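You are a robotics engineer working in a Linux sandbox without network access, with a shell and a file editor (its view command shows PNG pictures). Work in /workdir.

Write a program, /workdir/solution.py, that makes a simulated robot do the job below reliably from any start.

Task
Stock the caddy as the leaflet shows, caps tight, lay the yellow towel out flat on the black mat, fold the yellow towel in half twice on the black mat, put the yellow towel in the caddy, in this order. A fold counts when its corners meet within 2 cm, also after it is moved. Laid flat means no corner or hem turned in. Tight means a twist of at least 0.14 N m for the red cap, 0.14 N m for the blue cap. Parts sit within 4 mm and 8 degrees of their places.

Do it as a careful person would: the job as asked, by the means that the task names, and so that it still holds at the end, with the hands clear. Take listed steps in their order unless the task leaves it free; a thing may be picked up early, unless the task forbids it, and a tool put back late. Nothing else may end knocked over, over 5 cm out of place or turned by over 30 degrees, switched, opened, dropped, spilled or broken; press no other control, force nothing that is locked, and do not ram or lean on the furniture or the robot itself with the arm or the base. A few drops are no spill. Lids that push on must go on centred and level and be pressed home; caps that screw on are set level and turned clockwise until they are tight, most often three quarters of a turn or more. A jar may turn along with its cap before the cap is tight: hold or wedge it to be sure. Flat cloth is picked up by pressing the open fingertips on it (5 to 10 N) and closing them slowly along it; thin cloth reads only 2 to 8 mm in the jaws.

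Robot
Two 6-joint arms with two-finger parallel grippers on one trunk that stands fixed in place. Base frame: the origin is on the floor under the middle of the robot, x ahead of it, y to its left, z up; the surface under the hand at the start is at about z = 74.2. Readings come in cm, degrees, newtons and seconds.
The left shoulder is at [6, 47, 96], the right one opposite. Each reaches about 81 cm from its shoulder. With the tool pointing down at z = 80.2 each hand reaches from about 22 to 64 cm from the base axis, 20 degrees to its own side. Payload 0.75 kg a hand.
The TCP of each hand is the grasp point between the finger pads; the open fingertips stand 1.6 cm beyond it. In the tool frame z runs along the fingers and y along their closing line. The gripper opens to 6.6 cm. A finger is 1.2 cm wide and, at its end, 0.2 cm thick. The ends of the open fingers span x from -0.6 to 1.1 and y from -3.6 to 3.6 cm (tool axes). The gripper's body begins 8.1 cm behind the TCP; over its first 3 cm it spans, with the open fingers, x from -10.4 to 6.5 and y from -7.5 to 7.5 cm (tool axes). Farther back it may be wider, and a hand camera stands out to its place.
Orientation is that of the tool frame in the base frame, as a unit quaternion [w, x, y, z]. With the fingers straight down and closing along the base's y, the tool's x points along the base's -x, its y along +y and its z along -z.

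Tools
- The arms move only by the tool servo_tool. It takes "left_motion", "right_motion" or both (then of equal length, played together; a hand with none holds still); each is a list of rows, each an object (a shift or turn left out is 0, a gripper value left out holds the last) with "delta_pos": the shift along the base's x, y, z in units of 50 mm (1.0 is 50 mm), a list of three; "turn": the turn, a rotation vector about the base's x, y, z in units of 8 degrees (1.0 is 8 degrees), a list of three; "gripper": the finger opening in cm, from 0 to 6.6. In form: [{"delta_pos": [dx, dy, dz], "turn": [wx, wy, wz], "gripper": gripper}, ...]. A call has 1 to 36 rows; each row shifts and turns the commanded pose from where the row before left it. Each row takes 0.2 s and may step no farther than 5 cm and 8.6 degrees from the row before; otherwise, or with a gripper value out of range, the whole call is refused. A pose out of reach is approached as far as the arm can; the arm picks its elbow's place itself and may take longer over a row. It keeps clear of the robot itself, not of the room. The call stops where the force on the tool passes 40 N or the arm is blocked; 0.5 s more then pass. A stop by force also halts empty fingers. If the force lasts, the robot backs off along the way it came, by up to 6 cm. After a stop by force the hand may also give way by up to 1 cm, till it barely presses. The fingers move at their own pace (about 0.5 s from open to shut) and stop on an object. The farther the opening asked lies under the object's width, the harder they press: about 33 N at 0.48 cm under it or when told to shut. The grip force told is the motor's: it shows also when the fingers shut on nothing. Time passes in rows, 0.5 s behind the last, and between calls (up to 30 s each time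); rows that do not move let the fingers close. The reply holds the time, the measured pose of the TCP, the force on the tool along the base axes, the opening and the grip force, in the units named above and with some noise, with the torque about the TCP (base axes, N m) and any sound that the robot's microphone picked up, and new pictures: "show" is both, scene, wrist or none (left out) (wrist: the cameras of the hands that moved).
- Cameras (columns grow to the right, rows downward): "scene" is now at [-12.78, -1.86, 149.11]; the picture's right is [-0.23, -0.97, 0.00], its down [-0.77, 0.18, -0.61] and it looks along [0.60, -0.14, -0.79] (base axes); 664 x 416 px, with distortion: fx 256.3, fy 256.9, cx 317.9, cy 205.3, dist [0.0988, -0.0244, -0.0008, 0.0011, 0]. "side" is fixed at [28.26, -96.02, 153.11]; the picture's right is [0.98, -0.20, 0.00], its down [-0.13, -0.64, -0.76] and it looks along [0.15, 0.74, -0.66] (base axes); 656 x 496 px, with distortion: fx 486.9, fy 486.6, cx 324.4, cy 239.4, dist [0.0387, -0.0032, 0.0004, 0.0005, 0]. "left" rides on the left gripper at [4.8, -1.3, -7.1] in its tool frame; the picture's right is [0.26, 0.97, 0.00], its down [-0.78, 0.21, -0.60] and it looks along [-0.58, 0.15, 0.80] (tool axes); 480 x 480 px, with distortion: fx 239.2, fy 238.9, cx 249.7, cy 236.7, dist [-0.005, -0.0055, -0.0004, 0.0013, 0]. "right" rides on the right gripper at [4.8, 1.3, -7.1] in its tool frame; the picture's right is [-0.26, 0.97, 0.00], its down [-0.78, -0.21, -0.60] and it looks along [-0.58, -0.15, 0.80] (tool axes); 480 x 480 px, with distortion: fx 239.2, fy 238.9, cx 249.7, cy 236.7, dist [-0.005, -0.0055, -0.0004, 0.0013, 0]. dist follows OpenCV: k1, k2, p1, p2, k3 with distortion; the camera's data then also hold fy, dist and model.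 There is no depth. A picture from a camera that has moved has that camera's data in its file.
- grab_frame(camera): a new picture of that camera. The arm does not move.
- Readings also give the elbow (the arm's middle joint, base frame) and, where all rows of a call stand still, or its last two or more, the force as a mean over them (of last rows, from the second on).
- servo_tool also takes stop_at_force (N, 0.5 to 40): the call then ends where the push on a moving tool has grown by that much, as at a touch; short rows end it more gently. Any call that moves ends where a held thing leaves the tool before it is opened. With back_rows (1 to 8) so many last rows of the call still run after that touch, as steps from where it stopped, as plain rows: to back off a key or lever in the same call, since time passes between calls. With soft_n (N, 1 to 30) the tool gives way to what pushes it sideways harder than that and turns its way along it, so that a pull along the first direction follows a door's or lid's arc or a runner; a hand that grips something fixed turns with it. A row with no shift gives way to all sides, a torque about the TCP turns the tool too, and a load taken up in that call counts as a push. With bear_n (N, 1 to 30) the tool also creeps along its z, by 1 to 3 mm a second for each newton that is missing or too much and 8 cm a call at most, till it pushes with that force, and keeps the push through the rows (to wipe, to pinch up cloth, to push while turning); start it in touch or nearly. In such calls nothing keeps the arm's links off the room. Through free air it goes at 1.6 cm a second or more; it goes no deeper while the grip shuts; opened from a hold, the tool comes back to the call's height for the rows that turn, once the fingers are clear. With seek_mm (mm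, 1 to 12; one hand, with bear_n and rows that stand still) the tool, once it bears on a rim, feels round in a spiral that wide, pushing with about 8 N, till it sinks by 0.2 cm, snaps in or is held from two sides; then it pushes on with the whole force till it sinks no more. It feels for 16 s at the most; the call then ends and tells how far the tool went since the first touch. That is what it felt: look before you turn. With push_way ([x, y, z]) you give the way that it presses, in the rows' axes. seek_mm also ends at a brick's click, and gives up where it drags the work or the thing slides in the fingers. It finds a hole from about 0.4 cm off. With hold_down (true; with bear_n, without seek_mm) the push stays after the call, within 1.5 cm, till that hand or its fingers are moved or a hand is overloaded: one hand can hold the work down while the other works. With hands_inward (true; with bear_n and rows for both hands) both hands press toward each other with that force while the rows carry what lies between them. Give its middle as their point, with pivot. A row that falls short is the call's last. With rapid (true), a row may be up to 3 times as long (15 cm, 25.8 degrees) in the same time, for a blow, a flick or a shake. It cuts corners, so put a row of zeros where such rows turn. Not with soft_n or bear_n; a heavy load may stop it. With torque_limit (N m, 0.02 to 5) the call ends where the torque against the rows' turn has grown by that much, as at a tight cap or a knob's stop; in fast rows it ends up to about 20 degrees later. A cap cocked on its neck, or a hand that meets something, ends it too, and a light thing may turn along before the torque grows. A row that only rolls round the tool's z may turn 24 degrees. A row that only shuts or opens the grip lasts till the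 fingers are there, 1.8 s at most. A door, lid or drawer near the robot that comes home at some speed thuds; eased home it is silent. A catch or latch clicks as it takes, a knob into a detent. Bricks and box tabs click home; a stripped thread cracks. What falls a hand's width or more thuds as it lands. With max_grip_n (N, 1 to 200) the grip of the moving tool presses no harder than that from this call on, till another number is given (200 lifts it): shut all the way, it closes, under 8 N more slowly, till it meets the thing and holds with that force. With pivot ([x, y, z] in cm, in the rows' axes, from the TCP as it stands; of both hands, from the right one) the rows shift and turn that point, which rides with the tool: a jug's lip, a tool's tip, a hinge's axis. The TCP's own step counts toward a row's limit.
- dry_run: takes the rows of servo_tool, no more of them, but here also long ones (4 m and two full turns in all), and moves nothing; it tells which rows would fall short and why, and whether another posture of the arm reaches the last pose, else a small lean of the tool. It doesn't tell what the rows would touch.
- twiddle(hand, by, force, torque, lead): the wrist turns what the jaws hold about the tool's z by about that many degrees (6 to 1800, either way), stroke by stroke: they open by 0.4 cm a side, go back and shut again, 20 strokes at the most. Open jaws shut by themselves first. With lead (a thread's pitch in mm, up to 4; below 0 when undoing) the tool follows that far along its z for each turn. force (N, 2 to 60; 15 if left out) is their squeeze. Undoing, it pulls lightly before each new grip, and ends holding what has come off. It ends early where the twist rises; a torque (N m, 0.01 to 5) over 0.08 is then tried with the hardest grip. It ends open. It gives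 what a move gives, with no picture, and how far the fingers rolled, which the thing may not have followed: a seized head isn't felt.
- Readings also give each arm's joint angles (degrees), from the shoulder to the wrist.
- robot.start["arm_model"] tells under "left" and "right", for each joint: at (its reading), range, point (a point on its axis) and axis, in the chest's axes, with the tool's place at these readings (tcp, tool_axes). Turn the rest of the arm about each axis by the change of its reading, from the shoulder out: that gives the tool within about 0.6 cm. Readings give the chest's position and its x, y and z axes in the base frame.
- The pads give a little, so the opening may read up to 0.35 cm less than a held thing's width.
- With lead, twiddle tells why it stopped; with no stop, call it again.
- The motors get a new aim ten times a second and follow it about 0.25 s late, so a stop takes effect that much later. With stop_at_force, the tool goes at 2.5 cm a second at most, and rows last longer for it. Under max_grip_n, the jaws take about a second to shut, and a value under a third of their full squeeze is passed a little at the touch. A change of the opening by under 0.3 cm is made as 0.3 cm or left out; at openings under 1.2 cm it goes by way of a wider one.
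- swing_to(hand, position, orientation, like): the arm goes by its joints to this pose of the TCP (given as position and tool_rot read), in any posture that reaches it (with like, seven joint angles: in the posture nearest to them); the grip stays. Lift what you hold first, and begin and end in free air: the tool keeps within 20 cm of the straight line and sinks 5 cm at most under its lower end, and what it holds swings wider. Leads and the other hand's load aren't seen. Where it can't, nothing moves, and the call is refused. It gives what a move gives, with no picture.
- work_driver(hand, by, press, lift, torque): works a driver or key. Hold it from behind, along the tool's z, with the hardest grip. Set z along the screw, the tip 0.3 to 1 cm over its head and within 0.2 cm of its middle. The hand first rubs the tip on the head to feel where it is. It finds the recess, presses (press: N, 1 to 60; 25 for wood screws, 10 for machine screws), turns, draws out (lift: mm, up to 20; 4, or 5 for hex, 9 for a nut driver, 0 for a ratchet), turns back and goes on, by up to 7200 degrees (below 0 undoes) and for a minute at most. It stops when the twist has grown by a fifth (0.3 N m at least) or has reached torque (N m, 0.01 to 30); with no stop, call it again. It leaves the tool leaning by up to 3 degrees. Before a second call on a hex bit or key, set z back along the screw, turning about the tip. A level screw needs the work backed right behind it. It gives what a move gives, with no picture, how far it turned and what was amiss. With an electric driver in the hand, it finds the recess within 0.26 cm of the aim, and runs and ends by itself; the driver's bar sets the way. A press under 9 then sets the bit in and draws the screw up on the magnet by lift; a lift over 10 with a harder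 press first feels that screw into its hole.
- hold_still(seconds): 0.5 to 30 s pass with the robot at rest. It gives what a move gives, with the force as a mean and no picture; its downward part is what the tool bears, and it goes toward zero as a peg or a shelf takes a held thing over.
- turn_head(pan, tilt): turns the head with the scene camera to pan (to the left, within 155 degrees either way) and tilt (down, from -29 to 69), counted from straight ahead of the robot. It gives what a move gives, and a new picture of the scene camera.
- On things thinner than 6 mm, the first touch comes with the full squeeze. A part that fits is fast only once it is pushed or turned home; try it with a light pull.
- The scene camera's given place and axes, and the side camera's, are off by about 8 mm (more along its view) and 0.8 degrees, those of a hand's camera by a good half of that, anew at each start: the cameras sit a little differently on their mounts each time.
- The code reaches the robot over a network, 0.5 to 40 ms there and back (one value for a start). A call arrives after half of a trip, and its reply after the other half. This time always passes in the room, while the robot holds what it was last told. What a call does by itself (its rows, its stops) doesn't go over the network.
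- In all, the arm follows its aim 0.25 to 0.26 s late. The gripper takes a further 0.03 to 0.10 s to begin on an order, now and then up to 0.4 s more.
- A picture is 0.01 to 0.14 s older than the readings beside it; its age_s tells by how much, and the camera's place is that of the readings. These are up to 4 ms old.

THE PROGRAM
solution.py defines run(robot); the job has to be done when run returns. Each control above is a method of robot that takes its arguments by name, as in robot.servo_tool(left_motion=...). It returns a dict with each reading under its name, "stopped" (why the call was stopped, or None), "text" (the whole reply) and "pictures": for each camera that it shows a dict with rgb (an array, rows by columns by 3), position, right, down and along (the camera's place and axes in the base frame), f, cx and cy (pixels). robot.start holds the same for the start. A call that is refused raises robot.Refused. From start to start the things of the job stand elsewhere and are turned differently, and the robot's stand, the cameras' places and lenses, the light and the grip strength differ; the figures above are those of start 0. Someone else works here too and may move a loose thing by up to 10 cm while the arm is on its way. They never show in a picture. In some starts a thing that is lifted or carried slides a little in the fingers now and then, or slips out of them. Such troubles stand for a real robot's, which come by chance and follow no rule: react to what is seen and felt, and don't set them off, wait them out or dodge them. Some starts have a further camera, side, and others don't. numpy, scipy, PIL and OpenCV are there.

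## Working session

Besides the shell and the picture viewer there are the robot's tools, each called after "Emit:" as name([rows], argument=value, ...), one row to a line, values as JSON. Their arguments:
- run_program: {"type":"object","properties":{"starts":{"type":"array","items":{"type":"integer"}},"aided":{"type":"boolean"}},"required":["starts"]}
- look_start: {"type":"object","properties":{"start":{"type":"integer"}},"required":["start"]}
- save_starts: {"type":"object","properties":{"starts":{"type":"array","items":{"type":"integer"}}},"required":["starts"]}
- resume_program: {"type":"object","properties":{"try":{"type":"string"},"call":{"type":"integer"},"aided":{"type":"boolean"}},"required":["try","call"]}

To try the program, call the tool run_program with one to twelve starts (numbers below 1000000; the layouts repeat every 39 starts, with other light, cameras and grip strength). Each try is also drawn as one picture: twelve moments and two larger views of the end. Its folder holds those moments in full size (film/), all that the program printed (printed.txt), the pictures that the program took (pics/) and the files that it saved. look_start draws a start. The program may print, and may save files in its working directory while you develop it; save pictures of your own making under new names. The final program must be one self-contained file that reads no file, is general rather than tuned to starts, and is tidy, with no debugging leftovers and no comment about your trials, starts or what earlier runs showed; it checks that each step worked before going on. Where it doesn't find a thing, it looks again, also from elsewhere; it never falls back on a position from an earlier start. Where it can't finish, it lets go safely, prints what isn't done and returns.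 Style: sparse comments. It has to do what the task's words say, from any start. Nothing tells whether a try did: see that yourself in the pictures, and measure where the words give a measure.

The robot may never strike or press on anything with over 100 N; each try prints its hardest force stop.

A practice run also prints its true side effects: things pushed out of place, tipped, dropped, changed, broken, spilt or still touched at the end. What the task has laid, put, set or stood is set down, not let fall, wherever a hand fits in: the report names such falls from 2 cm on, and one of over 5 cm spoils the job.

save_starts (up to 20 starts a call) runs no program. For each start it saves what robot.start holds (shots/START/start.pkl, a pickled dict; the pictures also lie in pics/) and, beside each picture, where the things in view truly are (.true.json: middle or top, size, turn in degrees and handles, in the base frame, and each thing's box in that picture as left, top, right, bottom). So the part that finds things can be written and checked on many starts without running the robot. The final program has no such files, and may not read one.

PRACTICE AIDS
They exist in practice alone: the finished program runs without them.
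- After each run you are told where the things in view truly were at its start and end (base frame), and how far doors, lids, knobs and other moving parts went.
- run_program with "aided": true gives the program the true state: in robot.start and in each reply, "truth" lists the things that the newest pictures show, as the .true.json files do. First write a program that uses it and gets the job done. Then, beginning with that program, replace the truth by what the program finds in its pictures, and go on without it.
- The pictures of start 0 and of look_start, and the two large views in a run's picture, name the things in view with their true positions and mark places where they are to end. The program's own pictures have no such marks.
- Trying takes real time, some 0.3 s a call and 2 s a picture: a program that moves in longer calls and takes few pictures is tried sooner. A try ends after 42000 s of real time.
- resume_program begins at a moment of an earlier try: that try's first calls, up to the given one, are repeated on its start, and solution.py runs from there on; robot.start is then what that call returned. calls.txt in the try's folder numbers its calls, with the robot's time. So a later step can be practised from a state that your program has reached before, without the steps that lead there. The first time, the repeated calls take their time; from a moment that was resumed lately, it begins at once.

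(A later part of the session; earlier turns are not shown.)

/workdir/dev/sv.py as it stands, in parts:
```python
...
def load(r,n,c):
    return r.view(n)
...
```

```bash
cd /workdir; for s in 4 6 12 13 14 15 16 17 18 19 20 21; do echo "== $s"; grep -E ' (OPT|FAIL|EXC|state|kite|second|folded|stowed|RESYNC)' runs/036_start$s/notes.txt | cut -c1-230; done
```

```text
== 4
16 OPT {'rounds': 7, 'tries': 1, 'shake': 1}
200 state 236.31 -14.53 [25.26 2.55 19.22 11.50] [19.79 25.81] [135.05 126.28 160.78 106.41] 4.06 False
215 kite 40.97 [42.50 -8.50 74.40] 76.74 116.93
238 kite 41.08 [50.00 7.00 74.40] -111.47 100.56
270 second [37.75 5.50 74.40] -15.86 126.28 27.98
298 state 861.38 1.91 [22.61 32.99 27.54 33.51] [39.10 43.90] [122.19 93.54 106.41 111.08] 1.53 False
313 kite 41.63 [37.50 -9.50 74.40] 80.42 126.28
336 kite 41.79 [43.00 9.25 74.40] -94.91 116.93
368 second [37.25 5.00 74.40] -16.44 121.02 28.34
398 state 1048.06 3.04 [32.06 32.66 29.36 32.00] [44.23 44.91] [118.10 106.99 132.13 115.18] 2.09 False
430 state 1108.44 1.04 [32.02 32.27 31.79 32.01] [44.92 45.64] [123.95 125.70 130.96 112.25] 1.36 True
466 folded 564.06 0.62 [16.27 31.77 15.28 33.50] 0.75 [28.25 -20.75] [60.00 -19.75] [61.00 -4.50] [27.50 -4.50]
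512 folded 292.69 -4.40 [16.50 16.03 14.83 17.71] 0.94 [36.50 -21.50] [52.50 -22.50] [54.00 -7.75] [36.50 -5.00]
537 stowed 261.88 [0.03 6.91 0.00] 20.72
537 FAIL the towel doesn't lie in the caddy
== 6
16 OPT {'rounds': 7, 'tries': 1, 'shake': 0}
201 RESYNC right stopped in row 6 (right hand): the held thing left the tool; the commanded pose is now the measured one
207 RESYNC right stopped in row 1 (right hand): the force on the tool passed its limit at 40 N (the readings are from after the stop); the commanded pose is now the measured one
207 FAIL stopped in row 1 (right hand): the force on the tool passed its limit at 40 N (the readings are from after the stop); the commanded pose is now the measured one
== 12
16 OPT {'rounds': 7, 'tries': 1, 'shake': 1}
221 state 209.44 43.88 [3.13 19.90 12.12 23.66] [25.18 19.93] [112.25 117.51 95.30 121.61] 3.46 False
236 kite 41.19 [28.00 -8.00 74.40] 69.71 87.70
259 kite 41.26 [39.25 8.75 74.40] -107.17 95.88
291 second [38.25 1.75 74.40] -5.87 114.01 24.84
308 RESYNC left stopped in row 1 (left hand): the held thing left the tool; the commanded pose is now the measured one
308 RESYNC right stopped in row 1 (left hand): the held thing left the tool; the commanded pose is now the measured one
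308 FAIL stopped in row 1 (left hand): the held thing left the tool; the commanded pose is now the measured one
318 state 306.56 3.95 [19.04 15.77 12.26 18.00] [25.14 19.76] [115.76 160.19 132.72 136.81] 3.69 False
333 kite 39.70 [45.25 6.50 74.40] -96.74 129.21
356 kite 39.51 [35.50 -7.25 74.40] 72.25 132.72
388 second [32.00 -5.25 74.40] 13.31 123.95 31.35
405 RESYNC left stopped in row 1 (right hand): the held thing left the tool; the commanded pose is now the measured one
405 RESYNC right stopped in row 1 (right hand): the held thing left the tool; the commanded pose is now the measured one
405 FAIL stopped in row 1 (right hand): the held thing left the tool; the commanded pose is now the measured one
415 state 218.94 -28.44 [14.76 12.82 11.65 18.61] [19.41 21.13] [119.85 129.79 95.88 97.64] 1.67 False
421 RESYNC left ["left hand out of reach, approached as far as the arm can: row 1 (row 1: the arm would meet the robot's body; short by 0.6 cm and 0.0 degrees)"]
422 RESYNC left ["left hand out of reach, approached as far as the arm can: row 1 (row 1: the arm would meet the robot's body; short by 0.0 cm and 0.0 degrees)"]
423 RESYNC left ["left hand out of reach, approached as far as the arm can: row 2 (row 2: the arm would meet the robot's body; short by 0.0 cm and 0.0 degrees)"]
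430 kite 38.95 [38.00 -6.75 74.40] 73.13 82.44
453 kite 43.41 [34.25 11.00 74.40] -99.63 117.51
487 second [37.75 5.25 74.40] -17.53 106.41 28.68
517 state 1041.88 -2.16 [31.81 32.31 29.26 31.32] [42.80 45.32] [126.87 104.65 142.07 119.27] 2.04 False
558 state 1076.00 -2.49 [31.54 32.35 30.75 31.42] [43.25 45.84] [118.10 102.90 147.33 112.25] 2.10 True
565 RESYNC right ["right hand out of reach, approached as far as the arm can: row 1 (row 1: the arm would meet the robot's body; short by 0.4 cm and 0.0 degrees)"]
582 FAIL the towel is not in the fingers
594 state 663.19 -5.53 [31.89 24.88 26.31 19.57] [31.35 40.57] [126.28 94.71 154.35 115.18] 1.63 False
609 kite 39.60 [40.00 -7.00 74.40] 87.20 107.58
632 kite 39.43 [28.50 5.75 74.40] -91.81 139.73
663 second [32.75 5.00 74.40] -17.56 154.93 30.11
692 state 1054.00 -1.19 [30.00 31.83 31.00 32.27] [42.83 45.61] [124.53 121.61 118.68 109.33] 1.71 False
723 state 1028.00 -2.73 [30.77 29.38 31.56 32.31] [42.46 45.14] [144.41 124.53 116.35 106.41] 1.51 True
723 FAIL the towel doesn't come to lie flat
== 13
16 OPT {'rounds': 7, 'tries': 1, 'shake': 1}
48 FAIL the red bottle won't stay put
68 FAIL the red bottle won't stay put
88 FAIL the red bottle won't stay put
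108 FAIL the red bottle won't stay put
== 14
16 OPT {'rounds': 7, 'tries': 1, 'shake': 1}
196 state 235.88 -8.97 [23.03 5.62 19.53 12.53] [19.60 25.83] [139.73 129.79 128.62 107.58] 3.32 False
211 kite 39.19 [33.75 -6.50 74.40] 89.82 98.81
234 kite 40.84 [36.75 8.50 74.40] -95.39 114.01
265 second [32.25 5.50 74.40] -15.51 115.18 30.81
295 state 977.69 6.24 [31.20 29.40 31.82 28.47] [42.46 43.09] [126.28 117.51 120.44 111.67] 1.16 False
326 state 1069.94 0.00 [30.79 31.27 31.50 32.75] [43.67 45.61] [137.98 109.91 129.79 111.67] 1.23 True
359 folded 557.88 1.55 [15.78 32.30 14.75 33.51] 0.98 [29.00 -20.75] [61.25 -19.00] [61.50 -4.25] [28.00 -5.00]
406 folded 295.81 1.74 [16.32 16.37 15.05 16.52] 1.00 [37.00 -22.75] [53.25 -20.75] [52.00 -5.75] [35.50 -6.50]
431 stowed 192.25 [1.20 1.47 0.00] 9.60
== 15
16 OPT {'rounds': 7, 'tries': 1, 'shake': 0}
203 state 269.50 -22.31 [17.16 11.75 23.17 10.45] [19.72 25.56] [145.58 125.70 142.65 127.45] 3.09 False
218 kite 36.18 [31.00 -3.00 74.40] 65.30 84.77
241 kite 40.33 [27.75 6.75 74.40] -94.75 143.24
272 second [30.25 5.00 74.40] 0.68 118.68 32.08
290 RESYNC left stopped in row 1 (left hand): the held thing left the tool; the commanded pose is now the measured one
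290 RESYNC right stopped in row 1 (left hand): the held thing left the tool; the commanded pose is now the measured one
290 FAIL stopped in row 1 (left hand): the held thing left the tool; the commanded pose is now the measured one
302 state 214.19 0.00 [12.07 17.07 8.78 15.66] [19.17 19.46] [142.07 140.32 142.07 130.38] 2.18 False
309 RESYNC right ["right hand out of reach, approached as far as the arm can: row 1 (row 1: the arm would meet the robot's body; short by 0.0 cm and 0.0 degrees)"]
310 RESYNC right ["right hand out of reach, approached as far as the arm can: row 1 (row 1: the arm would meet the robot's body; short by 0.0 cm and 0.0 degrees)"]
317 kite 28.90 [43.75 -4.25 74.40] -102.27 122.19
333 RESYNC left ['left hand out of reach, approached as far as the arm can: row 6 (row 6: joint 2 at its end (1 is at the shoulder); short by 0.2 cm and 0.0 degrees)']
340 kite 39.05 [43.75 -6.75 74.40] 85.18 154.35
370 second [34.50 -3.00 74.40] 8.99 126.28 26.04
398 state 866.12 0.66 [21.75 31.62 27.56 33.14] [41.45 39.71] [148.50 123.36 91.79 118.10] 3.02 False
413 kite 36.15 [39.25 -4.00 74.40] 76.77 130.96
436 kite 42.29 [34.75 10.25 74.40] -99.99 104.07
468 second [35.25 5.75 74.40] -11.58 142.65 29.07
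498 state 1056.00 -5.19 [30.85 31.57 31.77 30.20] [42.41 45.49] [111.08 119.27 132.72 126.28] 1.56 False
528 state 1081.19 -4.16 [30.54 31.01 31.39 32.41] [43.38 45.23] [123.36 125.12 108.75 111.67] 1.42 False
535 RESYNC right ["right hand out of reach, approached as far as the arm can: row 1 (row 1: the arm would meet the robot's body; short by 0.7 cm and 0.0 degrees)"]
546 RESYNC right ["right hand out of reach, approached as far as the arm can: row 1 (row 1: the arm would meet the robot's body; short by 0.6 cm and 0.0 degrees)"]
547 RESYNC right ["right hand out of reach, approached as far as the arm can: row 1 (row 1: the arm would meet the robot's body; short by 0.0 cm and 0.0 degrees)"]
548 RESYNC right ["right hand out of reach, approached as far as the arm can: row 1 (row 1: the arm would meet the robot's body; short by 0.5 cm and 0.0 degrees)"]
558 RESYNC right stopped in row 6 (right hand): the force on the tool passed its limit at 41 N (the readings are from after the stop) (hand on the robot's body); the commanded pose is now the measured one
588 state 1054.62 -3.37 [30.75 29.34 31.30 30.55] [42.45 43.77] [153.18 121.61 104.65 136.81] 2.37 True
595 RESYNC right ["right hand out of reach, approached as far as the arm can: row 1 (row 1: the arm would meet the robot's body; short by 0.4 cm and 0.0 degrees)"]
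618 state 1078.56 1.79 [32.00 32.60 28.91 29.04] [44.47 42.03] [120.44 144.41 125.12 125.12] 3.09 False
649 state 1064.81 2.23 [30.80 32.03 29.36 31.12] [44.47 42.71] [118.68 139.15 126.28 103.48] 3.05 True
649 FAIL the towel doesn't come to lie flat
== 16
16 OPT {'rounds': 7, 'tries': 1, 'shake': 1}
213 state 251.75 -9.87 [25.25 3.26 19.93 12.06] [21.03 25.71] [122.19 137.39 142.07 113.42] 4.08 False
228 kite 40.84 [39.00 -8.25 74.40] 92.06 121.61
251 kite 41.30 [47.25 8.75 74.40] -80.02 111.08
281 second [40.25 3.50 74.40] 2.64 107.58 26.92
310 state 798.38 -0.64 [22.30 29.03 27.27 31.00] [36.65 40.87] [151.42 108.16 119.27 128.62] 2.53 False
325 kite 39.88 [41.50 -7.50 74.40] 88.86 132.13
348 kite 40.54 [46.75 8.25 74.40] -98.64 106.41
379 second [41.75 3.75 74.40] -5.79 116.35 26.45
408 state 801.38 -2.49 [21.25 32.81 26.75 31.80] [37.26 42.85] [134.47 80.10 113.42 109.33] 2.71 False
423 kite 28.22 [50.00 -5.75 74.40] -121.81 113.42
446 kite 35.05 [33.50 -1.25 74.40] 73.10 107.58
469 kite 35.67 [43.00 3.25 74.40] -96.40 161.36
492 kite 39.33 [38.50 -6.75 74.40] 79.02 122.78
524 second [40.00 -3.25 74.40] 5.36 139.73 27.58
554 state 1043.50 -0.87 [31.01 32.52 30.03 30.57] [42.63 45.08] [114.59 108.16 154.35 114.01] 1.20 False
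587 state 1062.12 -4.24 [31.00 29.61 31.25 30.33] [41.55 44.80] [141.49 107.58 154.93 114.59] 2.18 True
629 state 1069.12 -4.40 [31.25 29.65 31.51 30.37] [41.56 45.20] [156.10 111.08 157.27 116.93] 2.25 True
660 state 1078.38 5.95 [31.30 32.96 29.49 30.70] [45.10 42.85] [117.51 143.24 109.91 159.61] 2.33 False
693 state 1046.38 8.03 [27.59 32.96 29.88 30.92] [44.67 41.13] [116.93 136.22 120.44 130.96] 3.15 False
693 FAIL the towel doesn't come to lie flat
== 17
16 OPT {'rounds': 7, 'tries': 1, 'shake': 0}
200 state 238.62 -29.74 [24.52 3.91 19.70 12.50] [19.81 26.31] [128.62 122.19 144.99 97.64] 3.57 False
215 kite 41.44 [31.00 -8.50 74.40] 85.69 120.44
238 kite 42.44 [28.75 9.25 74.40] -86.22 118.68
271 second [33.50 4.75 74.40] -10.46 112.25 30.37
286 RESYNC left stopped in row 1 (right hand): the held thing left the tool; the commanded pose is now the measured one
286 RESYNC right stopped in row 1 (right hand): the held thing left the tool; the commanded pose is now the measured one
286 FAIL stopped in row 1 (right hand): the held thing left the tool; the commanded pose is now the measured one
298 state 232.62 -45.00 [16.66 9.60 13.95 16.65] [18.88 20.75] [120.44 116.35 132.72 127.45] 3.41 False
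313 kite 32.25 [36.25 0.50 74.40] 72.61 121.02
336 kite 42.97 [33.25 10.50 74.40] -76.70 70.16
368 second [34.25 5.25 74.40] -12.62 136.22 29.86
396 state 1068.50 -2.86 [31.30 32.64 31.01 31.67] [43.47 46.03] [114.01 111.67 142.65 115.76] 1.68 False
426 state 1076.94 0.54 [31.27 32.00 30.51 32.27] [43.49 45.62] [119.85 118.68 143.24 109.91] 1.65 True
465 state 1052.75 0.00 [29.75 31.80 30.00 32.04] [42.87 44.55] [121.02 126.28 139.73 105.82] 2.82 True
496 state 1055.38 -2.54 [30.76 32.55 31.29 30.02] [45.01 43.04] [121.02 113.42 119.27 160.78] 1.51 False
526 state 1075.31 1.64 [31.77 32.53 31.83 29.29] [44.95 43.67] [123.36 117.51 125.70 129.21] 1.65 False
541 kite 40.26 [41.75 7.50 74.40] -105.53 154.35
564 kite 39.86 [44.00 -6.75 74.40] 88.50 132.72
585 RESYNC left stopped in row 1 (right hand): the held thing left the tool; the commanded pose is now the measured one
585 RESYNC right stopped in row 1 (right hand): the held thing left the tool; the commanded pose is now the measured one
585 FAIL stopped in row 1 (right hand): the held thing left the tool; the commanded pose is now the measured one
586 RESYNC left stopped in row 1 (right hand): the held thing left the tool; the commanded pose is now the measured one
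586 FAIL stopped in row 1 (right hand): the held thing left the tool; the commanded pose is now the measured one
== 18
16 OPT {'rounds': 7, 'tries': 1, 'shake': 1}
200 state 283.06 9.87 [24.21 11.63 19.01 8.84] [22.09 25.11] [125.12 119.85 159.03 133.89] 3.91 False
215 kite 40.60 [32.25 -8.00 74.40] 82.14 121.02
238 kite 40.04 [33.50 7.50 74.40] -93.97 89.45
269 second [30.50 4.25 74.40] -2.36 116.35 31.05
285 RESYNC left stopped in row 1 (right hand): the held thing left the tool; the commanded pose is now the measured one
285 RESYNC right stopped in row 1 (right hand): the held thing left the tool; the commanded pose is now the measured one
285 FAIL stopped in row 1 (right hand): the held thing left the tool; the commanded pose is now the measured one
295 state 191.38 -4.09 [11.79 11.64 10.98 15.04] [15.57 19.17] [133.30 123.95 123.36 139.15] 4.86 False
310 kite 25.59 [35.75 7.75 74.40] 77.30 112.84
326 RESYNC right ['right hand out of reach, approached as far as the arm can: row 6 (row 6: joint 2 at its end (1 is at the shoulder); short by 0.6 cm and 0.0 degrees)']
333 kite 41.57 [35.50 9.50 74.40] -95.65 129.79
367 second [33.50 3.75 74.40] -15.00 118.68 29.55
396 state 1064.81 -2.65 [31.62 32.52 31.02 30.80] [44.80 44.25] [120.44 125.12 111.08 119.27] 1.52 False
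428 state 1083.31 0.00 [31.29 32.50 31.75 31.50] [45.45 44.37] [117.51 132.13 116.35 128.62] 1.08 True
464 folded 563.38 1.15 [15.85 32.05 15.00 33.76] 1.13 [29.00 -21.00] [61.00 -19.25] [61.00 -4.25] [27.25 -5.25]
511 folded 284.44 2.86 [16.27 14.58 16.01 14.80] 1.92 [37.50 -21.25] [52.00 -19.75] [51.50 -3.75] [36.75 -5.00]
536 stowed 201.00 [1.18 -1.33 0.00] 10.10
== 19
16 OPT {'rounds': 7, 'tries': 1, 'shake': 0}
20 FAIL the red bottle is not where it was
204 state 249.56 -4.76 [24.25 11.52 20.98 5.30] [25.50 22.27] [111.08 121.61 123.95 125.70] 4.97 False
219 kite 39.48 [39.25 -7.00 74.40] 76.71 121.61
242 kite 40.62 [42.50 7.50 74.40] -91.74 126.87
275 second [37.50 5.75 74.40] -13.53 112.25 28.96
292 RESYNC left stopped in row 1 (left hand): the held thing left the tool; the commanded pose is now the measured one
292 RESYNC right stopped in row 1 (left hand): the held thing left the tool; the commanded pose is now the measured one
292 FAIL stopped in row 1 (left hand): the held thing left the tool; the commanded pose is now the measured one
302 state 338.31 0.00 [22.95 18.78 10.03 13.68] [24.46 19.80] [100.56 170.72 178.32 115.76] 3.12 False
306 RESYNC right ["right hand out of reach, approached as far as the arm can: row 2 (row 2: the arm would meet the robot's body; short by 1.6 cm and 0.0 degrees)"]
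307 RESYNC right ["right hand out of reach, approached as far as the arm can: row 1 (row 1: the arm would meet the robot's body; short by 1.6 cm and 0.0 degrees)"]
308 RESYNC right ["right hand out of reach, approached as far as the arm can: row 1 (row 1: the arm would meet the robot's body; short by 2.0 cm and 0.0 degrees)"]
309 RESYNC right ["right hand out of reach, approached as far as the arm can: row 1 (row 1: the arm would meet the robot's body; short by 0.0 cm and 0.0 degrees)"]
313 RESYNC right stopped in row 5 (right hand): the arm was blocked (arm near the robot's body); the commanded pose is now the measured one
313 FAIL stopped in row 5 (right hand): the arm was blocked (arm near the robot's body); the commanded pose is now the measured one
316 state 338.81 0.00 [22.95 20.69 9.03 13.68] [24.46 20.04] [100.56 149.67 177.73 115.76] 3.12 False
331 kite 41.71 [35.25 9.75 74.40] -102.29 123.95
354 kite 42.62 [27.75 -9.25 74.40] 63.38 71.91
386 second [34.00 -5.00 74.40] 14.18 112.25 30.17
403 RESYNC left stopped in row 1 (left hand): the held thing left the tool; the commanded pose is now the measured one
403 RESYNC right stopped in row 1 (left hand): the held thing left the tool; the commanded pose is now the measured one
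403 FAIL stopped in row 1 (left hand): the held thing left the tool; the commanded pose is now the measured one
413 state 201.25 -45.00 [14.84 6.39 14.53 14.15] [16.28 18.62] [163.12 101.73 117.51 137.98] 4.17 False
419 RESYNC right ["right hand out of reach, approached as far as the arm can: row 1 (row 1: the arm would meet the robot's body; short by 0.4 cm and 0.0 degrees)"]
420 RESYNC right ["right hand out of reach, approached as far as the arm can: row 1 (row 1: the arm would meet the robot's body; short by 0.0 cm and 0.0 degrees)"]
421 RESYNC right ["right hand out of reach, approached as far as the arm can: row 2 (row 2: the arm would meet the robot's body; short by 0.0 cm and 0.0 degrees)"]
428 kite 29.05 [41.25 -4.00 74.40] -100.53 164.87
444 RESYNC left ['left hand out of reach, approached as far as the arm can: row 6 (row 6: joint 2 at its end (1 is at the shoulder); short by 0.5 cm and 0.0 degrees)']
451 kite 39.74 [35.75 -7.75 74.40] 71.03 118.68
480 second [34.50 -8.75 74.40] 15.84 110.50 30.65
508 state 856.44 -3.95 [29.36 29.68 29.54 23.09] [40.62 38.14] [120.44 111.67 105.24 151.42] 2.16 False
538 state 1066.19 -2.34 [32.08 32.04 29.27 31.04] [43.12 44.80] [112.84 117.51 133.30 116.93] 2.31 False
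578 state 1063.19 -2.73 [30.79 31.87 31.75 30.30] [43.00 45.14] [122.78 116.93 144.41 112.84] 2.00 True
608 state 1064.38 2.54 [32.25 31.35 31.29 30.04] [44.99 43.33] [116.93 128.04 124.53 139.73] 1.86 False
608 FAIL the towel doesn't come to lie flat
== 20
16 OPT {'rounds': 7, 'tries': 1, 'shake': 0}
180 state 246.06 1.91 [23.83 15.74 17.73 4.91] [25.90 18.95] [115.18 125.70 112.25 136.81] 2.73 False
195 kite 36.62 [35.25 -4.00 74.40] 99.56 135.64
218 kite 36.84 [29.00 3.00 74.40] -92.11 153.76
241 kite 37.95 [37.50 -5.50 74.40] 87.41 142.65
270 second [39.00 -8.00 74.40] 11.76 113.42 27.71
298 state 1040.75 -2.49 [31.26 30.81 30.75 30.10] [42.10 44.78] [152.59 129.79 130.96 102.31] 1.40 False
331 state 1069.06 -2.34 [30.80 32.10 32.51 31.01] [44.41 44.95] [109.33 119.85 126.87 111.67] 1.35 True
367 folded 544.50 0.00 [14.50 32.75 14.51 33.50] 1.33 [29.00 -18.25] [61.75 -18.00] [62.25 -3.50] [28.75 -3.75]
424 folded 284.88 -2.44 [15.70 17.30 16.03 13.77] 1.43 [35.00 -20.00] [52.25 -21.25] [51.25 -5.25] [37.50 -4.50]
449 stowed 203.06 [-0.30 0.33 0.00] 8.92
== 21
16 OPT {'rounds': 7, 'tries': 1, 'shake': 0}
152 FAIL the red cap doesn't sit on its bottle
```

```bash
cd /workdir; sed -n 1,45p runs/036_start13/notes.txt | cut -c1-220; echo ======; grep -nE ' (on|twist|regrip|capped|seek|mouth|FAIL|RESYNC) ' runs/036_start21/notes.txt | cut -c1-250
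```

```text
9 mount left [4.74 -1.58 -6.73]
16 mount right [4.23 1.36 -7.18]
16 cal [-0.52 1.04 0.10 1.12 0.28 -0.79 0.86 0.18 -0.65 -0.46 -0.79 0.92 2.58 -2.72 -0.23 0.82 0.37 -0.53 -0.88 -3.05 1.87] 1.00 [0.98 0.54 0.00]
16 OPT {'rounds': 7, 'tries': 1, 'shake': 1}
18 survey red bottle [1.10 0.80 0.00] 0.99
18 survey blue bottle [1.00 1.00 0.00] 0.96
18 survey red cap [0.30 0.10 0.00] 0.96
18 survey blue cap [0.70 0.40 0.00] 0.91
20 above left red bottle coarse [-0.31 0.31 0.24] 0.99 err [0.91 0.49 -0.24] 0.82
22 hover [0.89 0.47 -0.09] 0.89
24 grasp [0.07 -0.07 0.11 -0.05 -0.14 0.05]
27 hand left red bottle 4.67 [0.26 0.04 5.58] [-0.04 2.60] 0.83 0.83 err [0.66 0.67 0.15]
29 hand left red bottle 4.67 [0.26 0.04 5.57] [-0.02 0.06] 0.86 0.86 err [1.05 0.53 0.10]
31 put [0.03 0.06 0.13]
36 above right red bottle coarse [-0.34 -0.64 0.13] 0.85 err [0.67 5.54 -0.63] 0.73
38 hover [0.37 11.14 1.57] 0.00
40 above right red bottle coarse [0.16 -0.25 0.08] 0.81 err [-0.38 3.26 1.62] 0.07
42 above right red bottle coarse [-0.29 -0.21 0.16] 0.77 err [-0.19 2.22 1.54] 0.07
44 hover [0.15 2.23 1.44] 0.08
46 above right red bottle coarse [-0.08 -0.62 -0.05] 0.74 err [-0.39 2.63 1.75] 0.11
48 hover [-0.07 2.62 1.68] 0.05
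48 FAIL the red bottle won't stay put
51 survey red bottle [-0.10 3.10 1.70] 0.78
51 survey blue bottle [1.00 1.00 0.00] 0.96
51 survey red cap [0.30 0.10 0.00] 0.96
51 survey blue cap [0.70 0.40 0.00] 0.91
54 above right red bottle coarse [0.46 0.02 0.09] 0.75 err [-0.81 2.08 1.61] 0.14
56 hover [-1.21 2.14 1.55] 0.08
58 above right red bottle coarse [-0.17 -0.50 -0.08] 0.75 err [-0.18 2.60 1.78] 0.08
60 hover [-0.02 2.69 1.80] 0.04
62 above right red bottle coarse [-0.04 -0.52 -0.13] 0.76 err [-0.31 2.62 1.83] 0.08
64 hover [-0.07 2.64 1.94] 0.06
66 above right red bottle coarse [-0.21 -0.41 -0.11] 0.74 err [-0.39 2.51 1.81] 0.09
68 hover [-0.16 2.62 1.75] 0.06
68 FAIL the red bottle won't stay put
71 survey red bottle [-0.10 3.10 1.70] 0.78
71 survey blue bottle [1.00 1.00 0.00] 0.96
71 survey red cap [0.30 0.10 0.00] 0.96
71 survey blue cap [0.70 0.40 0.00] 0.91
74 above right red bottle coarse [-0.50 -0.17 0.18] 0.74 err [0.15 2.27 1.52] 0.07
76 hover [0.31 2.24 1.58] 0.08
78 above right red bottle coarse [-0.34 0.05 0.08] 0.77 err [-0.01 1.80 1.62] 0.06
80 hover [0.09 1.77 1.63] 0.10
82 above right red bottle coarse [-0.17 0.21 0.06] 0.76 err [-0.18 1.64 1.64] 0.13
84 hover [0.02 1.71 1.50] 0.10
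======
59:132 mouth [0.04 -0.04 -0.38] 0.79
65:138 on [0.05 0.10 -0.39] true [0.00 0.10 7.90] yaw cap -65.0 bottle -56.0 tilt 1.0
66:140 twist 150 6 0.13 [-0.02 -0.30] -9 -1 10 4.07 
67:146 regrip [-0.42 0.07 -0.04] 1.00 4.39 [-0.13 0.13 1.74] true [0.00 0.10 7.80] yaw cap 145.0 bottle -64.0 tilt 1.0
68:147 twist 48 15 0.15 [-0.36 0.53] -4 -1 18 4.10 
69:148 twist 48 18 0.38 [-0.17 0.56] -14 -7 21 3.69 
70:149 twist 32 18 0.39 [0.00 -0.09] -13 -5 20 2.85 
71:152 capped [0.58 -0.40 4.14] [0.01 -0.00] 0.12 true [0.00 0.00 7.80] [1.33 0.51 -3.25] yaw cap 59.0 bottle -89.0 tilt 0.0
72:152 FAIL the red cap doesn't sit on its bottle
```

```bash
cd /workdir && for s in 6 19; do echo == $s; grep -E ' (on|twist|regrip|capped|seek|mouth|FAIL|RESYNC) ' runs/036_start$s/notes.txt | awk '$1<212' | cut -c1-220; done
```

```text
== 6
130 mouth [-0.14 -0.05 0.03] 0.95
136 on [0.30 0.07 -0.66] true [0.00 0.10 7.90] yaw cap -150.0 bottle -67.0 tilt 1.0
138 twist 150 6 0.07 [-0.02 -0.32] -10 -2 8 4.08 
146 regrip [-0.53 0.19 -0.05] 0.98 4.39 [-0.02 -0.12 1.64] true [0.00 -0.10 7.90] yaw cap 60.0 bottle -75.0 tilt 1.0
147 twist 48 15 0.07 [-0.30 0.51] -3 -1 19 4.08 
148 twist 48 15 0.32 [-0.22 0.72] 0 0 19 4.08 
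149 twist 32 15 0.27 [-0.12 0.62] -2 -1 19 4.08 
152 capped [0.14 0.06 4.19] [0.00 0.01] 0.98 true [0.00 0.00 7.80] [0.13 0.01 -3.25] yaw cap -69.0 bottle -144.0 tilt 0.0
182 mouth [-0.04 -0.10 -0.29] 0.77
188 on [0.15 -0.04 -0.51] true [0.00 0.00 7.90] yaw cap -171.0 bottle -162.0 tilt 1.0
190 twist 150 6 0.10 [-0.01 -0.23] -9 1 10 4.05 
197 regrip [-0.06 0.16 0.10] 1.00 4.45 [0.01 0.04 1.68] true [0.00 0.00 7.80] yaw cap 39.0 bottle -169.0 tilt 1.0
198 twist 48 15 0.14 [-0.17 0.68] -4 0 18 4.10 
199 twist 48 18 0.31 [0.25 0.77] -13 -2 23 3.67 
200 twist 32 18 0.14 [0.16 0.22] -7 -2 18 2.83 
201 RESYNC right stopped in row 6 (right hand): the held thing left the tool; the commanded pose is now the measured one
201 twist 32 21 -0.03 [-0.02 0.17] 6 0 0 0.00 stopped in row 6 (right hand): the held thing left
207 RESYNC right stopped in row 1 (right hand): the force on the tool passed its limit at 40 N (the readings are from after the stop); the commanded pose is now the measured one
207 FAIL stopped in row 1 (right hand): the force on the tool passed its limit at 40 N (the readings are from after the stop); the commanded pose is now the measured one
== 19
20 FAIL the red bottle is not where it was
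129 mouth [-0.11 -0.02 -0.23] 0.84
135 on [0.18 0.04 -0.41] true [0.00 0.00 7.90] yaw cap 88.0 bottle -87.0 tilt 0.0
137 twist 150 6 0.11 [-0.01 -0.26] -10 -2 8 4.08 
145 regrip [-0.26 0.13 0.03] 1.00 4.31 [-0.14 0.07 1.81] true [0.00 0.20 7.80] yaw cap -61.0 bottle -89.0 tilt 2.0
146 twist 48 15 0.04 [-0.14 0.04] -7 -2 14 4.11 
147 twist 48 15 0.09 [-0.14 0.28] -6 -1 16 4.11 
148 twist 48 15 0.26 [-0.10 0.11] -10 -2 16 4.08 
149 twist 32 15 0.32 [-0.20 -0.01] -12 -3 16 4.08 
152 capped [0.17 0.03 4.12] [0.03 -0.01] 1.00 true [0.00 0.00 7.70] [0.13 0.11 -3.25] yaw cap 129.0 bottle -120.0 tilt 0.0
180 mouth [0.03 0.02 -0.26] 0.77
186 on [0.03 0.03 -0.45] true [0.10 0.10 7.90] yaw cap -140.0 bottle 36.0 tilt 0.0
188 twist 150 6 0.05 [-0.21 0.09] -3 0 10 4.05 
196 regrip [-0.20 0.33 -0.02] 0.98 4.31 [-0.26 0.10 1.80] true [0.00 0.00 7.80] yaw cap 71.0 bottle 31.0 tilt 1.0
197 twist 48 15 0.21 [-0.30 0.74] -4 0 18 4.11 
198 twist 48 18 0.61 [-0.20 0.47] -14 -1 20 4.08 
199 twist 32 18 0.36 [-0.24 0.18] -13 0 14 4.02 
202 capped [0.13 0.00 4.21] [0.01 -0.01] 1.00 true [0.00 0.00 7.80] [0.73 0.29 -3.25] yaw cap -44.0 bottle -29.0 tilt 0.0
```

```bash
cd /workdir && for s in 4 12 14 15 16 17 18 20; do echo == $s; grep -E '^[0-9]+ (on|twist|regrip|capped|seek) ' runs/036_start$s/notes.txt | awk '$1<225' | sed -e 's/yaw cap/c/; s/bottle/b/; s/\.00//g' | cut -c1-150; done; python3 - <<'E'
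import pickle
L=pickle.load(open('/workdir/runs/036_start20/log.pkl','rb'))
for e in L[170:182]:
    for t in e['reply'].get('truth') or []:
        if 'cap' in t['name'] or 'bottle' in t['name']: print(t)
    if e['reply'].get('truth'): break
E
```

```text
== 4
132 on [0.08 0.05 -0.65] true [0.10 0 7.90] c 146.0 b -43.0 tilt 1.0
134 twist 150 6 0.07 [-0.07 -0.27] -9 -2 9 4.05 
140 regrip [-0.33 0.20 -0.01] 1 4.37 [0.07 0.02 1.66] true [0 0 7.80] c -4.0 b -50.0 tilt 1.0
141 twist 48 15 0.08 [-0.29 0.51] -5 -2 17 4.08 
142 twist 48 15 0 [0 0.60] 1 0 18 4.08 
143 twist 48 15 0.21 [-0.06 0.32] -4 -1 15 4.08 
144 twist 48 18 0.21 [-0.23 0.02] -8 -3 19 4.05 
145 twist 48 21 0.29 [-0.33 0.73] -12 -5 24 4.08 
146 twist 32 21 0.52 [0.06 0.50] -16 -6 24 4.08 
149 capped [0.01 -0.04 4.12] [0.01 0.01] 1 true [0 0 7.60] [0.13 0.01 -3.25] c 92.0 b -77.0 tilt 0.0
183 on [0.11 -0.07 -0.92] true [0 0.10 7.90] c -131.0 b 159.0 tilt 1.0
185 twist 150 6 0.09 [-0.06 0.26] 7 0 10 4.08 
192 regrip [-0.12 0.23 0.06] 1 4.39 [0.03 -0.01 1.52] true [0 0.10 7.80] c 80.0 b 154.0 tilt 0.0
193 twist 48 15 0.05 [-0.10 0.59] -2 0 18 4.08 
194 twist 48 15 0.38 [-0.13 0.70] -1 0 18 4.05 
195 twist 32 15 0.23 [0.08 0.62] -2 0 15 4.05 
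198 capped [0.11 -0.04 4.19] [0.01 -0.02] 0.98 true [0 0 7.70] [0.13 -0.11 -3.25] c -52.0 b 109.0 tilt 0.0
== 12
138 on [0 0.08 -0.52] true [0 0 7.90] c -26.0 b -119.0 tilt 0.0
140 twist 150 6 0.07 [-0.03 0.11] -6 1 10 4.06 
148 regrip [-0.26 0.25 0.05] 1 4.39 [0.08 -0.03 1.79] true [0 0.10 7.80] c -175.0 b -123.0 tilt 0.0
149 twist 48 15 0.08 [-0.26 0.54] -2 0 16 4.10 
150 twist 48 15 0.12 [-0.07 0.51] 1 1 15 4.10 
151 twist 48 18 0.04 [0.07 0.34] 0 -1 19 4.10 
152 twist 48 18 0.08 [-0.11 0.51] -1 0 21 4.08 
153 twist 48 18 0.07 [-0.05 0.39] -6 -1 20 4.10 
154 twist 48 18 0.10 [-0.01 -0.09] -12 1 20 4.10 
162 regrip [-0.17 0.31 0.24] 0.98 4.10 [0 0.02 1.51] true [0 0.10 7.50] c -101.0 b -122.0 tilt 1.0
163 twist 48 18 0.33 [-0.50 0.91] -6 0 20 4.06 
164 twist 32 18 0.63 [-0.13 0.98] -8 -2 21 4.06 
167 capped [0.10 0.05 4.03] [-0 -0.01] 0.98 true [0 0 7.50] [0.13 0.01 -3.25] c -171.0 b -137.0 tilt 0.0
201 on [0.10 -0.03 -0.50] true [0 0 7.90] c 90.0 b -128.0 tilt 0.0
203 twist 150 6 0.09 [-0.07 0.38] -4 2 10 4.05 
210 regrip [-0.08 0.33 0.04] 0.98 4.36 [-0.09 -0.08 1.64] true [0 0 7.80] c -59.0 b -133.0 tilt 0.0
211 twist 48 15 0.11 [-0.04 0.78] -3 1 19 4.06 
212 twist 48 15 0.09 [0.10 0.47] -6 2 16 4.06 
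213 twist 48 15 0.03 [0.10 0.44] -2 2 17 4.06 
214 twist 48 15 0.08 [-0.26 0.18] -13 3 15 4.06 
215 twist 48 15 0.50 [0.06 0.74] -14 2 17 4.08 
216 twist 32 15 0.28 [0.28 0.42] -14 3 17 4.06 
219 capped [-0.04 -0.09 4.13] [0.01 -0.01] 1 true [0 0 7.60] [0.23 -0.11 -3.25] c 30.0 b 156.0 tilt 0.0
== 14
129 on [0.02 -0.04 -0.81] true [0 0.10 8] c 124.0 b 35.0 tilt 2.0
131 twist 150 6 0.14 [-0.27 0.30] 5 0 11 4.10 
137 regrip [-0.31 0.17 0.03] 1 4.42 [0.02 -0.15 1.60] true [0 -0.10 7.80] c -26.0 b 27.0 tilt 1.0
138 twist 48 15 0.09 [-0.19 0.59] 0 -1 18 4.08 
139 twist 48 15 0.20 [-0.17 0.52] 1 0 16 4.08 
140 twist 48 18 0.39 [-0.13 0.39] -5 -1 19 4.08 
141 twist 32 18 0.40 [-0.24 0.50] -6 -1 18 4.05 
144 capped [0.09 -0.13 4.20] [0.01 -0.01] 1 true [0 0 7.70] [0.13 -0.09 -3.25] c 148.0 b -53.0 tilt 0.0
179 on [0.12 -0.09 -0.91] true [0.10 0 7.90] c 84.0 b -54.0 tilt 1.0
181 twist 150 6 0.13 [-0.13 0.34] 6 -2 11 4.08 
187 regrip [-0.27 0.17 0.05] 1 4.43 [0.04 -0.10 1.63] true [0 -0.10 7.80] c -65.0 b -60.0 tilt 1.0
188 twist 48 15 0.10 [-0.15 0.43] -3 -1 15 4.10 
189 twist 48 15 0.12 [0.06 0.54] -2 -1 16 4.10 
190 twist 48 18 0.39 [-0.15 0.44] -6 0 18 4.08 
191 twist 32 18 0.41 [-0.33 0.14] -10 0 19 4.08 
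194 capped [0.05 -0.11 4.25] [0 -0.01] 1 true [0 0 7.70] [0.13 -0.01 -3.25] c 113.0 b -125.0 tilt 0.0
== 15
130 on [0.03 -0.07 -0.15] true [-0.20 -0.20 8.60] c 30.0 b -174.0 tilt 1.0
131 seek [0.20 0.09 -0.27]
133 twist 150 6 0.08 [-0.12 0.20] 3 0 13 4.06 
139 regrip [-0.33 0.04 0.08] 1 4.47 [0.08 -0.09 1.56] true [0 0 7.90] c -120.0 b 166.0 tilt 1.0
140 twist 48 15 0.09 [-0.19 0.37] -2 0 16 4.06 
141 twist 48 15 0.03 [-0.07 0.32] 0 0 16 4.06 
142 twist 48 15 0.23 [-0.04 0.57] -1 0 19 4.06 
143 twist 32 15 0.13 [-0.27 0.29] -2 -1 17 4.06 
144 twist 32 18 0.36 [-0.33 0.07] -11 -3 18 4.06 
147 capped [0.12 -0.11 4.20] [0.01 -0.02] 1 true [0 0 7.70] [0.13 0.01 -3.25] c 39.0 b 128.0 tilt 0.0
182 on [0.12 -0.05 -0.51] true [-0.10 0 8.30] c -72.0 b -17.0 tilt 4.0
184 twist 150 6 0.02 [-0.07 0.28] 5 0 11 4.06 
192 regrip [-0.05 0.21 0.08] 1 4.39 [-0.08 -0.09 1.81] true [0 -0.10 7.80] c 138.0 b -22.0 tilt 0.0
193 twist 48 15 0.04 [-0.04 0.41] -4 -1 18 4.06 
194 twist 48 15 0.02 [0.21 0.39] -5 -1 16 4.09 
195 twist 48 15 0.03 [0.11 0.41] -3 0 17 4.06 
196 twist 48 15 0.13 [-0.11 0.66] -8 0 18 4.06 
197 twist 48 18 0.41 [-0.13 0.63] -14 1 19 4.09 
198 twist 32 18 0.35 [0.12 0.44] -14 0 19 4.06 
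201 capped [-0.08 -0.12 4.17] [-0 0.01] 1 true [0 0 7.60] [0.23 -0.01 -3.25] c -137.0 b -100.0 tilt 0.0
== 16
132 on [0.12 -0.01 -0.62] true [0 0.10 7.90] c 109.0 b -130.0 tilt 1.0
134 twist 150 6 0.03 [-0.05 0.15] 3 1 10 4.06 
142 regrip [-0.45 0.12 -0.03] 1 4.40 [-0.22 0.08 1.96] true [0 0 7.80] c -42.0 b -139.0 tilt 0.0
143 twist 48 15 0.07 [-0.24 0.43] -4 0 18 4.06 
144 twist 48 15 0.07 [0 0.74] -2 0 18 4.06 
145 twist 48 15 0.06 [0.01 0.47] -1 -1 17 4.06 
146 twist 48 15 0.03 [-0.16 0.39] -8 -1 16 4.06 
147 twist 48 15 0.11 [-0.25 0.61] -7 0 17 4.09 
148 twist 48 15 0.05 [-0.15 0.40] -8 0 17 4.06 
155 regrip [-0.39 -0.04 0.21] 1 4.19 [0.06 -0 1.48] true [0 0 7.60] c 38.0 b -135.0 tilt 0.0
156 twist 48 15 0.03 [-0.10 0.55] -1 0 18 4.09 
157 twist 48 15 0.39 [-0.22 1.02] -2 0 16 4.09 
158 twist 32 15 0.14 [0.01 0.45] -2 0 14 4.09 
159 twist 32 18 0.19 [-0.02 0.47] -2 -1 18 4.06 
160 twist 32 21 0.27 [-0.35 0.64] -6 -1 26 4.09 
163 capped [0.12 -0.05 4.03] [0.01 -0.02] 1 true [0 0 7.50] [0.23 0.01 -3.25] c -149.0 b 123.0 tilt 0.0
197 on [0.30 0 -0.54] true [0.10 0 8] c 116.0 b 84.0 tilt 2.0
199 twist 150 6 0.04 [-0.16 -0.20] -12 2 7 4.06 
205 regrip [-0.41 0.36 -0.04] 1 4.36 [0.05 -0.11 1.52] true [0 0 7.80] c -34.0 b 79.0 tilt 1.0
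206 twist 48 15 0.05 [-0.12 0.61] -1 1 16 4.09 
207 twist 48 15 0.36 [0.07 0.96] 2 0 17 4.09 
208 twist 32 15 0.28 [0.06 0.66] 3 -1 17 4.09 
211 capped [0.10 -0.06 4.23] [0.03 -0] 1 true [0 -0.10 7.80] [0.23 -0.11 -3.25] c -164.0 b 33.0 tilt 1.0
== 17
131 on [-0 0.04 -0.69] true [0 0.10 7.90] c -114.0 b -71.0 tilt 1.0
133 twist 150 6 0.07 [-0.05 0.16] 0 0 9 4.06 
139 regrip [-0.30 0.14 0.02] 1 4.38 [-0.03 -0.12 1.52] true [0 -0.10 7.80] c 96.0 b -78.0 tilt 0.0
140 twist 48 15 0.08 [-0.23 0.57] -2 0 18 4.09 
141 twist 48 15 0.08 [0.01 0.55] 0 1 17 4.09 
142 twist 48 15 0.32 [-0.15 0.33] -2 0 16 4.06 
143 twist 32 15 0.31 [-0.28 0.55] -3 -1 16 4.06 
146 capped [0.02 -0.11 4.21] [0.02 -0.01] 1 true [0 0 7.70] [0.03 -0.09 -3.25] c -87.0 b -144.0 tilt 0.0
180 on [0.08 0.03 -0.76] true [0.10 0.10 7.90] c 26.0 b 164.0 tilt 1.0
182 twist 150 6 0.02 [0.02 0.29] 5 -2 10 4.03 
190 regrip [-0.11 0.31 0.05] 0.98 4.29 [0.05 -0.01 1.66] true [0 0 7.80] c -124.0 b 156.0 tilt 0.0
191 twist 48 15 0.07 [-0.13 0.72] -3 1 18 4.09 
192 twist 48 15 0.08 [0.07 0.48] -3 1 18 4.09 
193 twist 48 15 0.05 [0.16 0.43] 0 -1 18 4.09 
194 twist 48 15 0.36 [-0.26 0.43] -9 0 17 4.09 
195 twist 32 15 0.27 [-0.21 0.57] -15 2 16 4.09 
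198 capped [0.05 -0.09 4.13] [-0.01 -0] 0.98 true [0 0 7.70] [0.13 -0.11 -3.25] c 15.0 b 118.0 tilt 0.0
== 18
132 on [0.09 0.03 -0.46] true [0.10 0.10 7.90] c 117.0 b 10.0 tilt 1.0
134 twist 150 6 0.07 [-0.11 -0.01] -4 1 8 4.09 
142 regrip [-0.25 0.10 -0] 1 4.40 [0.03 -0.20 1.72] true [0 0 7.80] c -34.0 b 3.0 tilt 1.0
143 twist 48 15 0.03 [-0.06 0.33] -4 1 15 4.07 
144 twist 48 15 0.12 [-0.04 0.45] 0 0 15 4.07 
145 twist 48 18 0.02 [0.18 0.29] -4 0 18 4.07 
146 twist 48 18 0.43 [-0.46 0.10] -10 -2 18 4.09 
147 twist 32 18 0.41 [-0.23 0.63] -9 -2 21 4.11 
150 capped [0.02 -0.07 4.16] [0.01 -0.02] 0.98 true [0 0 7.70] [0.03 0.01 -3.25] c 110.0 b -34.0 tilt 0.0
184 on [0.14 -0.03 -0.50] true [0 0.10 7.90] c 97.0 b 99.0 tilt 1.0
186 twist 150 6 0.12 [-0.10 0.38] 4 -1 12 4.07 
192 regrip [-0.07 0.37 0.07] 0.97 4.42 [0.06 -0.02 1.57] true [0 0 7.90] c -53.0 b 90.0 tilt 1.0
193 twist 48 15 0.07 [-0.15 0.27] -4 1 16 4.07 
194 twist 48 15 0.35 [0.02 0.65] -6 1 16 4.07 
195 twist 32 15 0.35 [0.05 0.25] -7 1 15 4.07 
198 capped [0.17 -0.06 4.21] [0.02 -0.01] 1 true [0 0 7.80] [0.13 -0.11 -3.25] c 178.0 b 24.0 tilt 0.0
== 20
113 on [0.11 -0.03 -0.61] true [0.10 0.10 7.90] c 132.0 b 4.0 tilt 1.0
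115 twist 150 6 0.09 [-0.16 -0.30] -9 0 9 4.07 
121 regrip [-0.26 0.40 -0] 1 4.35 [-0.03 0.07 1.64] true [0.10 0 7.80] c -19.0 b -6.0 tilt 1.0
122 twist 48 15 0.08 [-0.03 0.63] -6 0 18 4.07 
123 twist 48 15 0.42 [0.22 0.73] -10 -1 20 4.07 
124 twist 32 15 0.30 [0.07 0.55] -10 0 16 4 
127 capped [0.11 -0.03 4.18] [-0 -0.01] 1 true [0 0 7.80] [0.33 0.01 -3.25] c -133.0 b -60.0 tilt 0.0
164 on [0.21 -0.18 -0.44] true [0 0.10 7.90] c 11.0 b -92.0 tilt 1.0
166 twist 150 6 0.08 [-0.21 -0.20] -11 5 8 4.09 
172 regrip [-0.11 0.33 0.04] 1 4.38 [-0.05 0 1.78] true [0.10 0 7.80] c -138.0 b -98.0 tilt 0.0
173 twist 48 15 0.05 [0.12 0.51] -1 0 16 4.12 
174 twist 48 15 0.46 [0.13 0.76] -6 1 18 4.09 
175 twist 32 15 0.41 [0.23 0.45] -8 2 16 4.09 
178 capped [0.04 -0.05 4.20] [0.01 -0.01] 1 true [0 0 7.70] [0.13 -0.01 -3.25] c 89.0 b -158.0 tilt 0.0
{'name': 'red sample bottle', 'centre': [52.8, -53.7, 78.7], 'size': [4.8, 4.8, 8.6], 'yaw': -60.0, 'tilt': 0, 'foot_top_z': [74.4, 83.0]}
{'name': 'blue sample bottle', 'centre': [52.7, -65.2, 78.7], 'size': [4.8, 4.8, 8.6], 'yaw': -99.0, 'tilt': 0, 'foot_top_z': [74.4, 83.0]}
{'name': 'red cap', 'centre': [52.8, -53.7, 83.0], 'size': [4.2, 4.2, 1.6], 'yaw': -133.0, 'tilt': 0, 'foot_top_z': [82.2, 83.8]}
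{'name': 'blue cap', 'centre': [52.7, -65.2, 83.0], 'size': [4.2, 4.2, 1.6], 'yaw': -138.0, 'tilt': 0, 'foot_top_z': [82.2, 83.8]}
```

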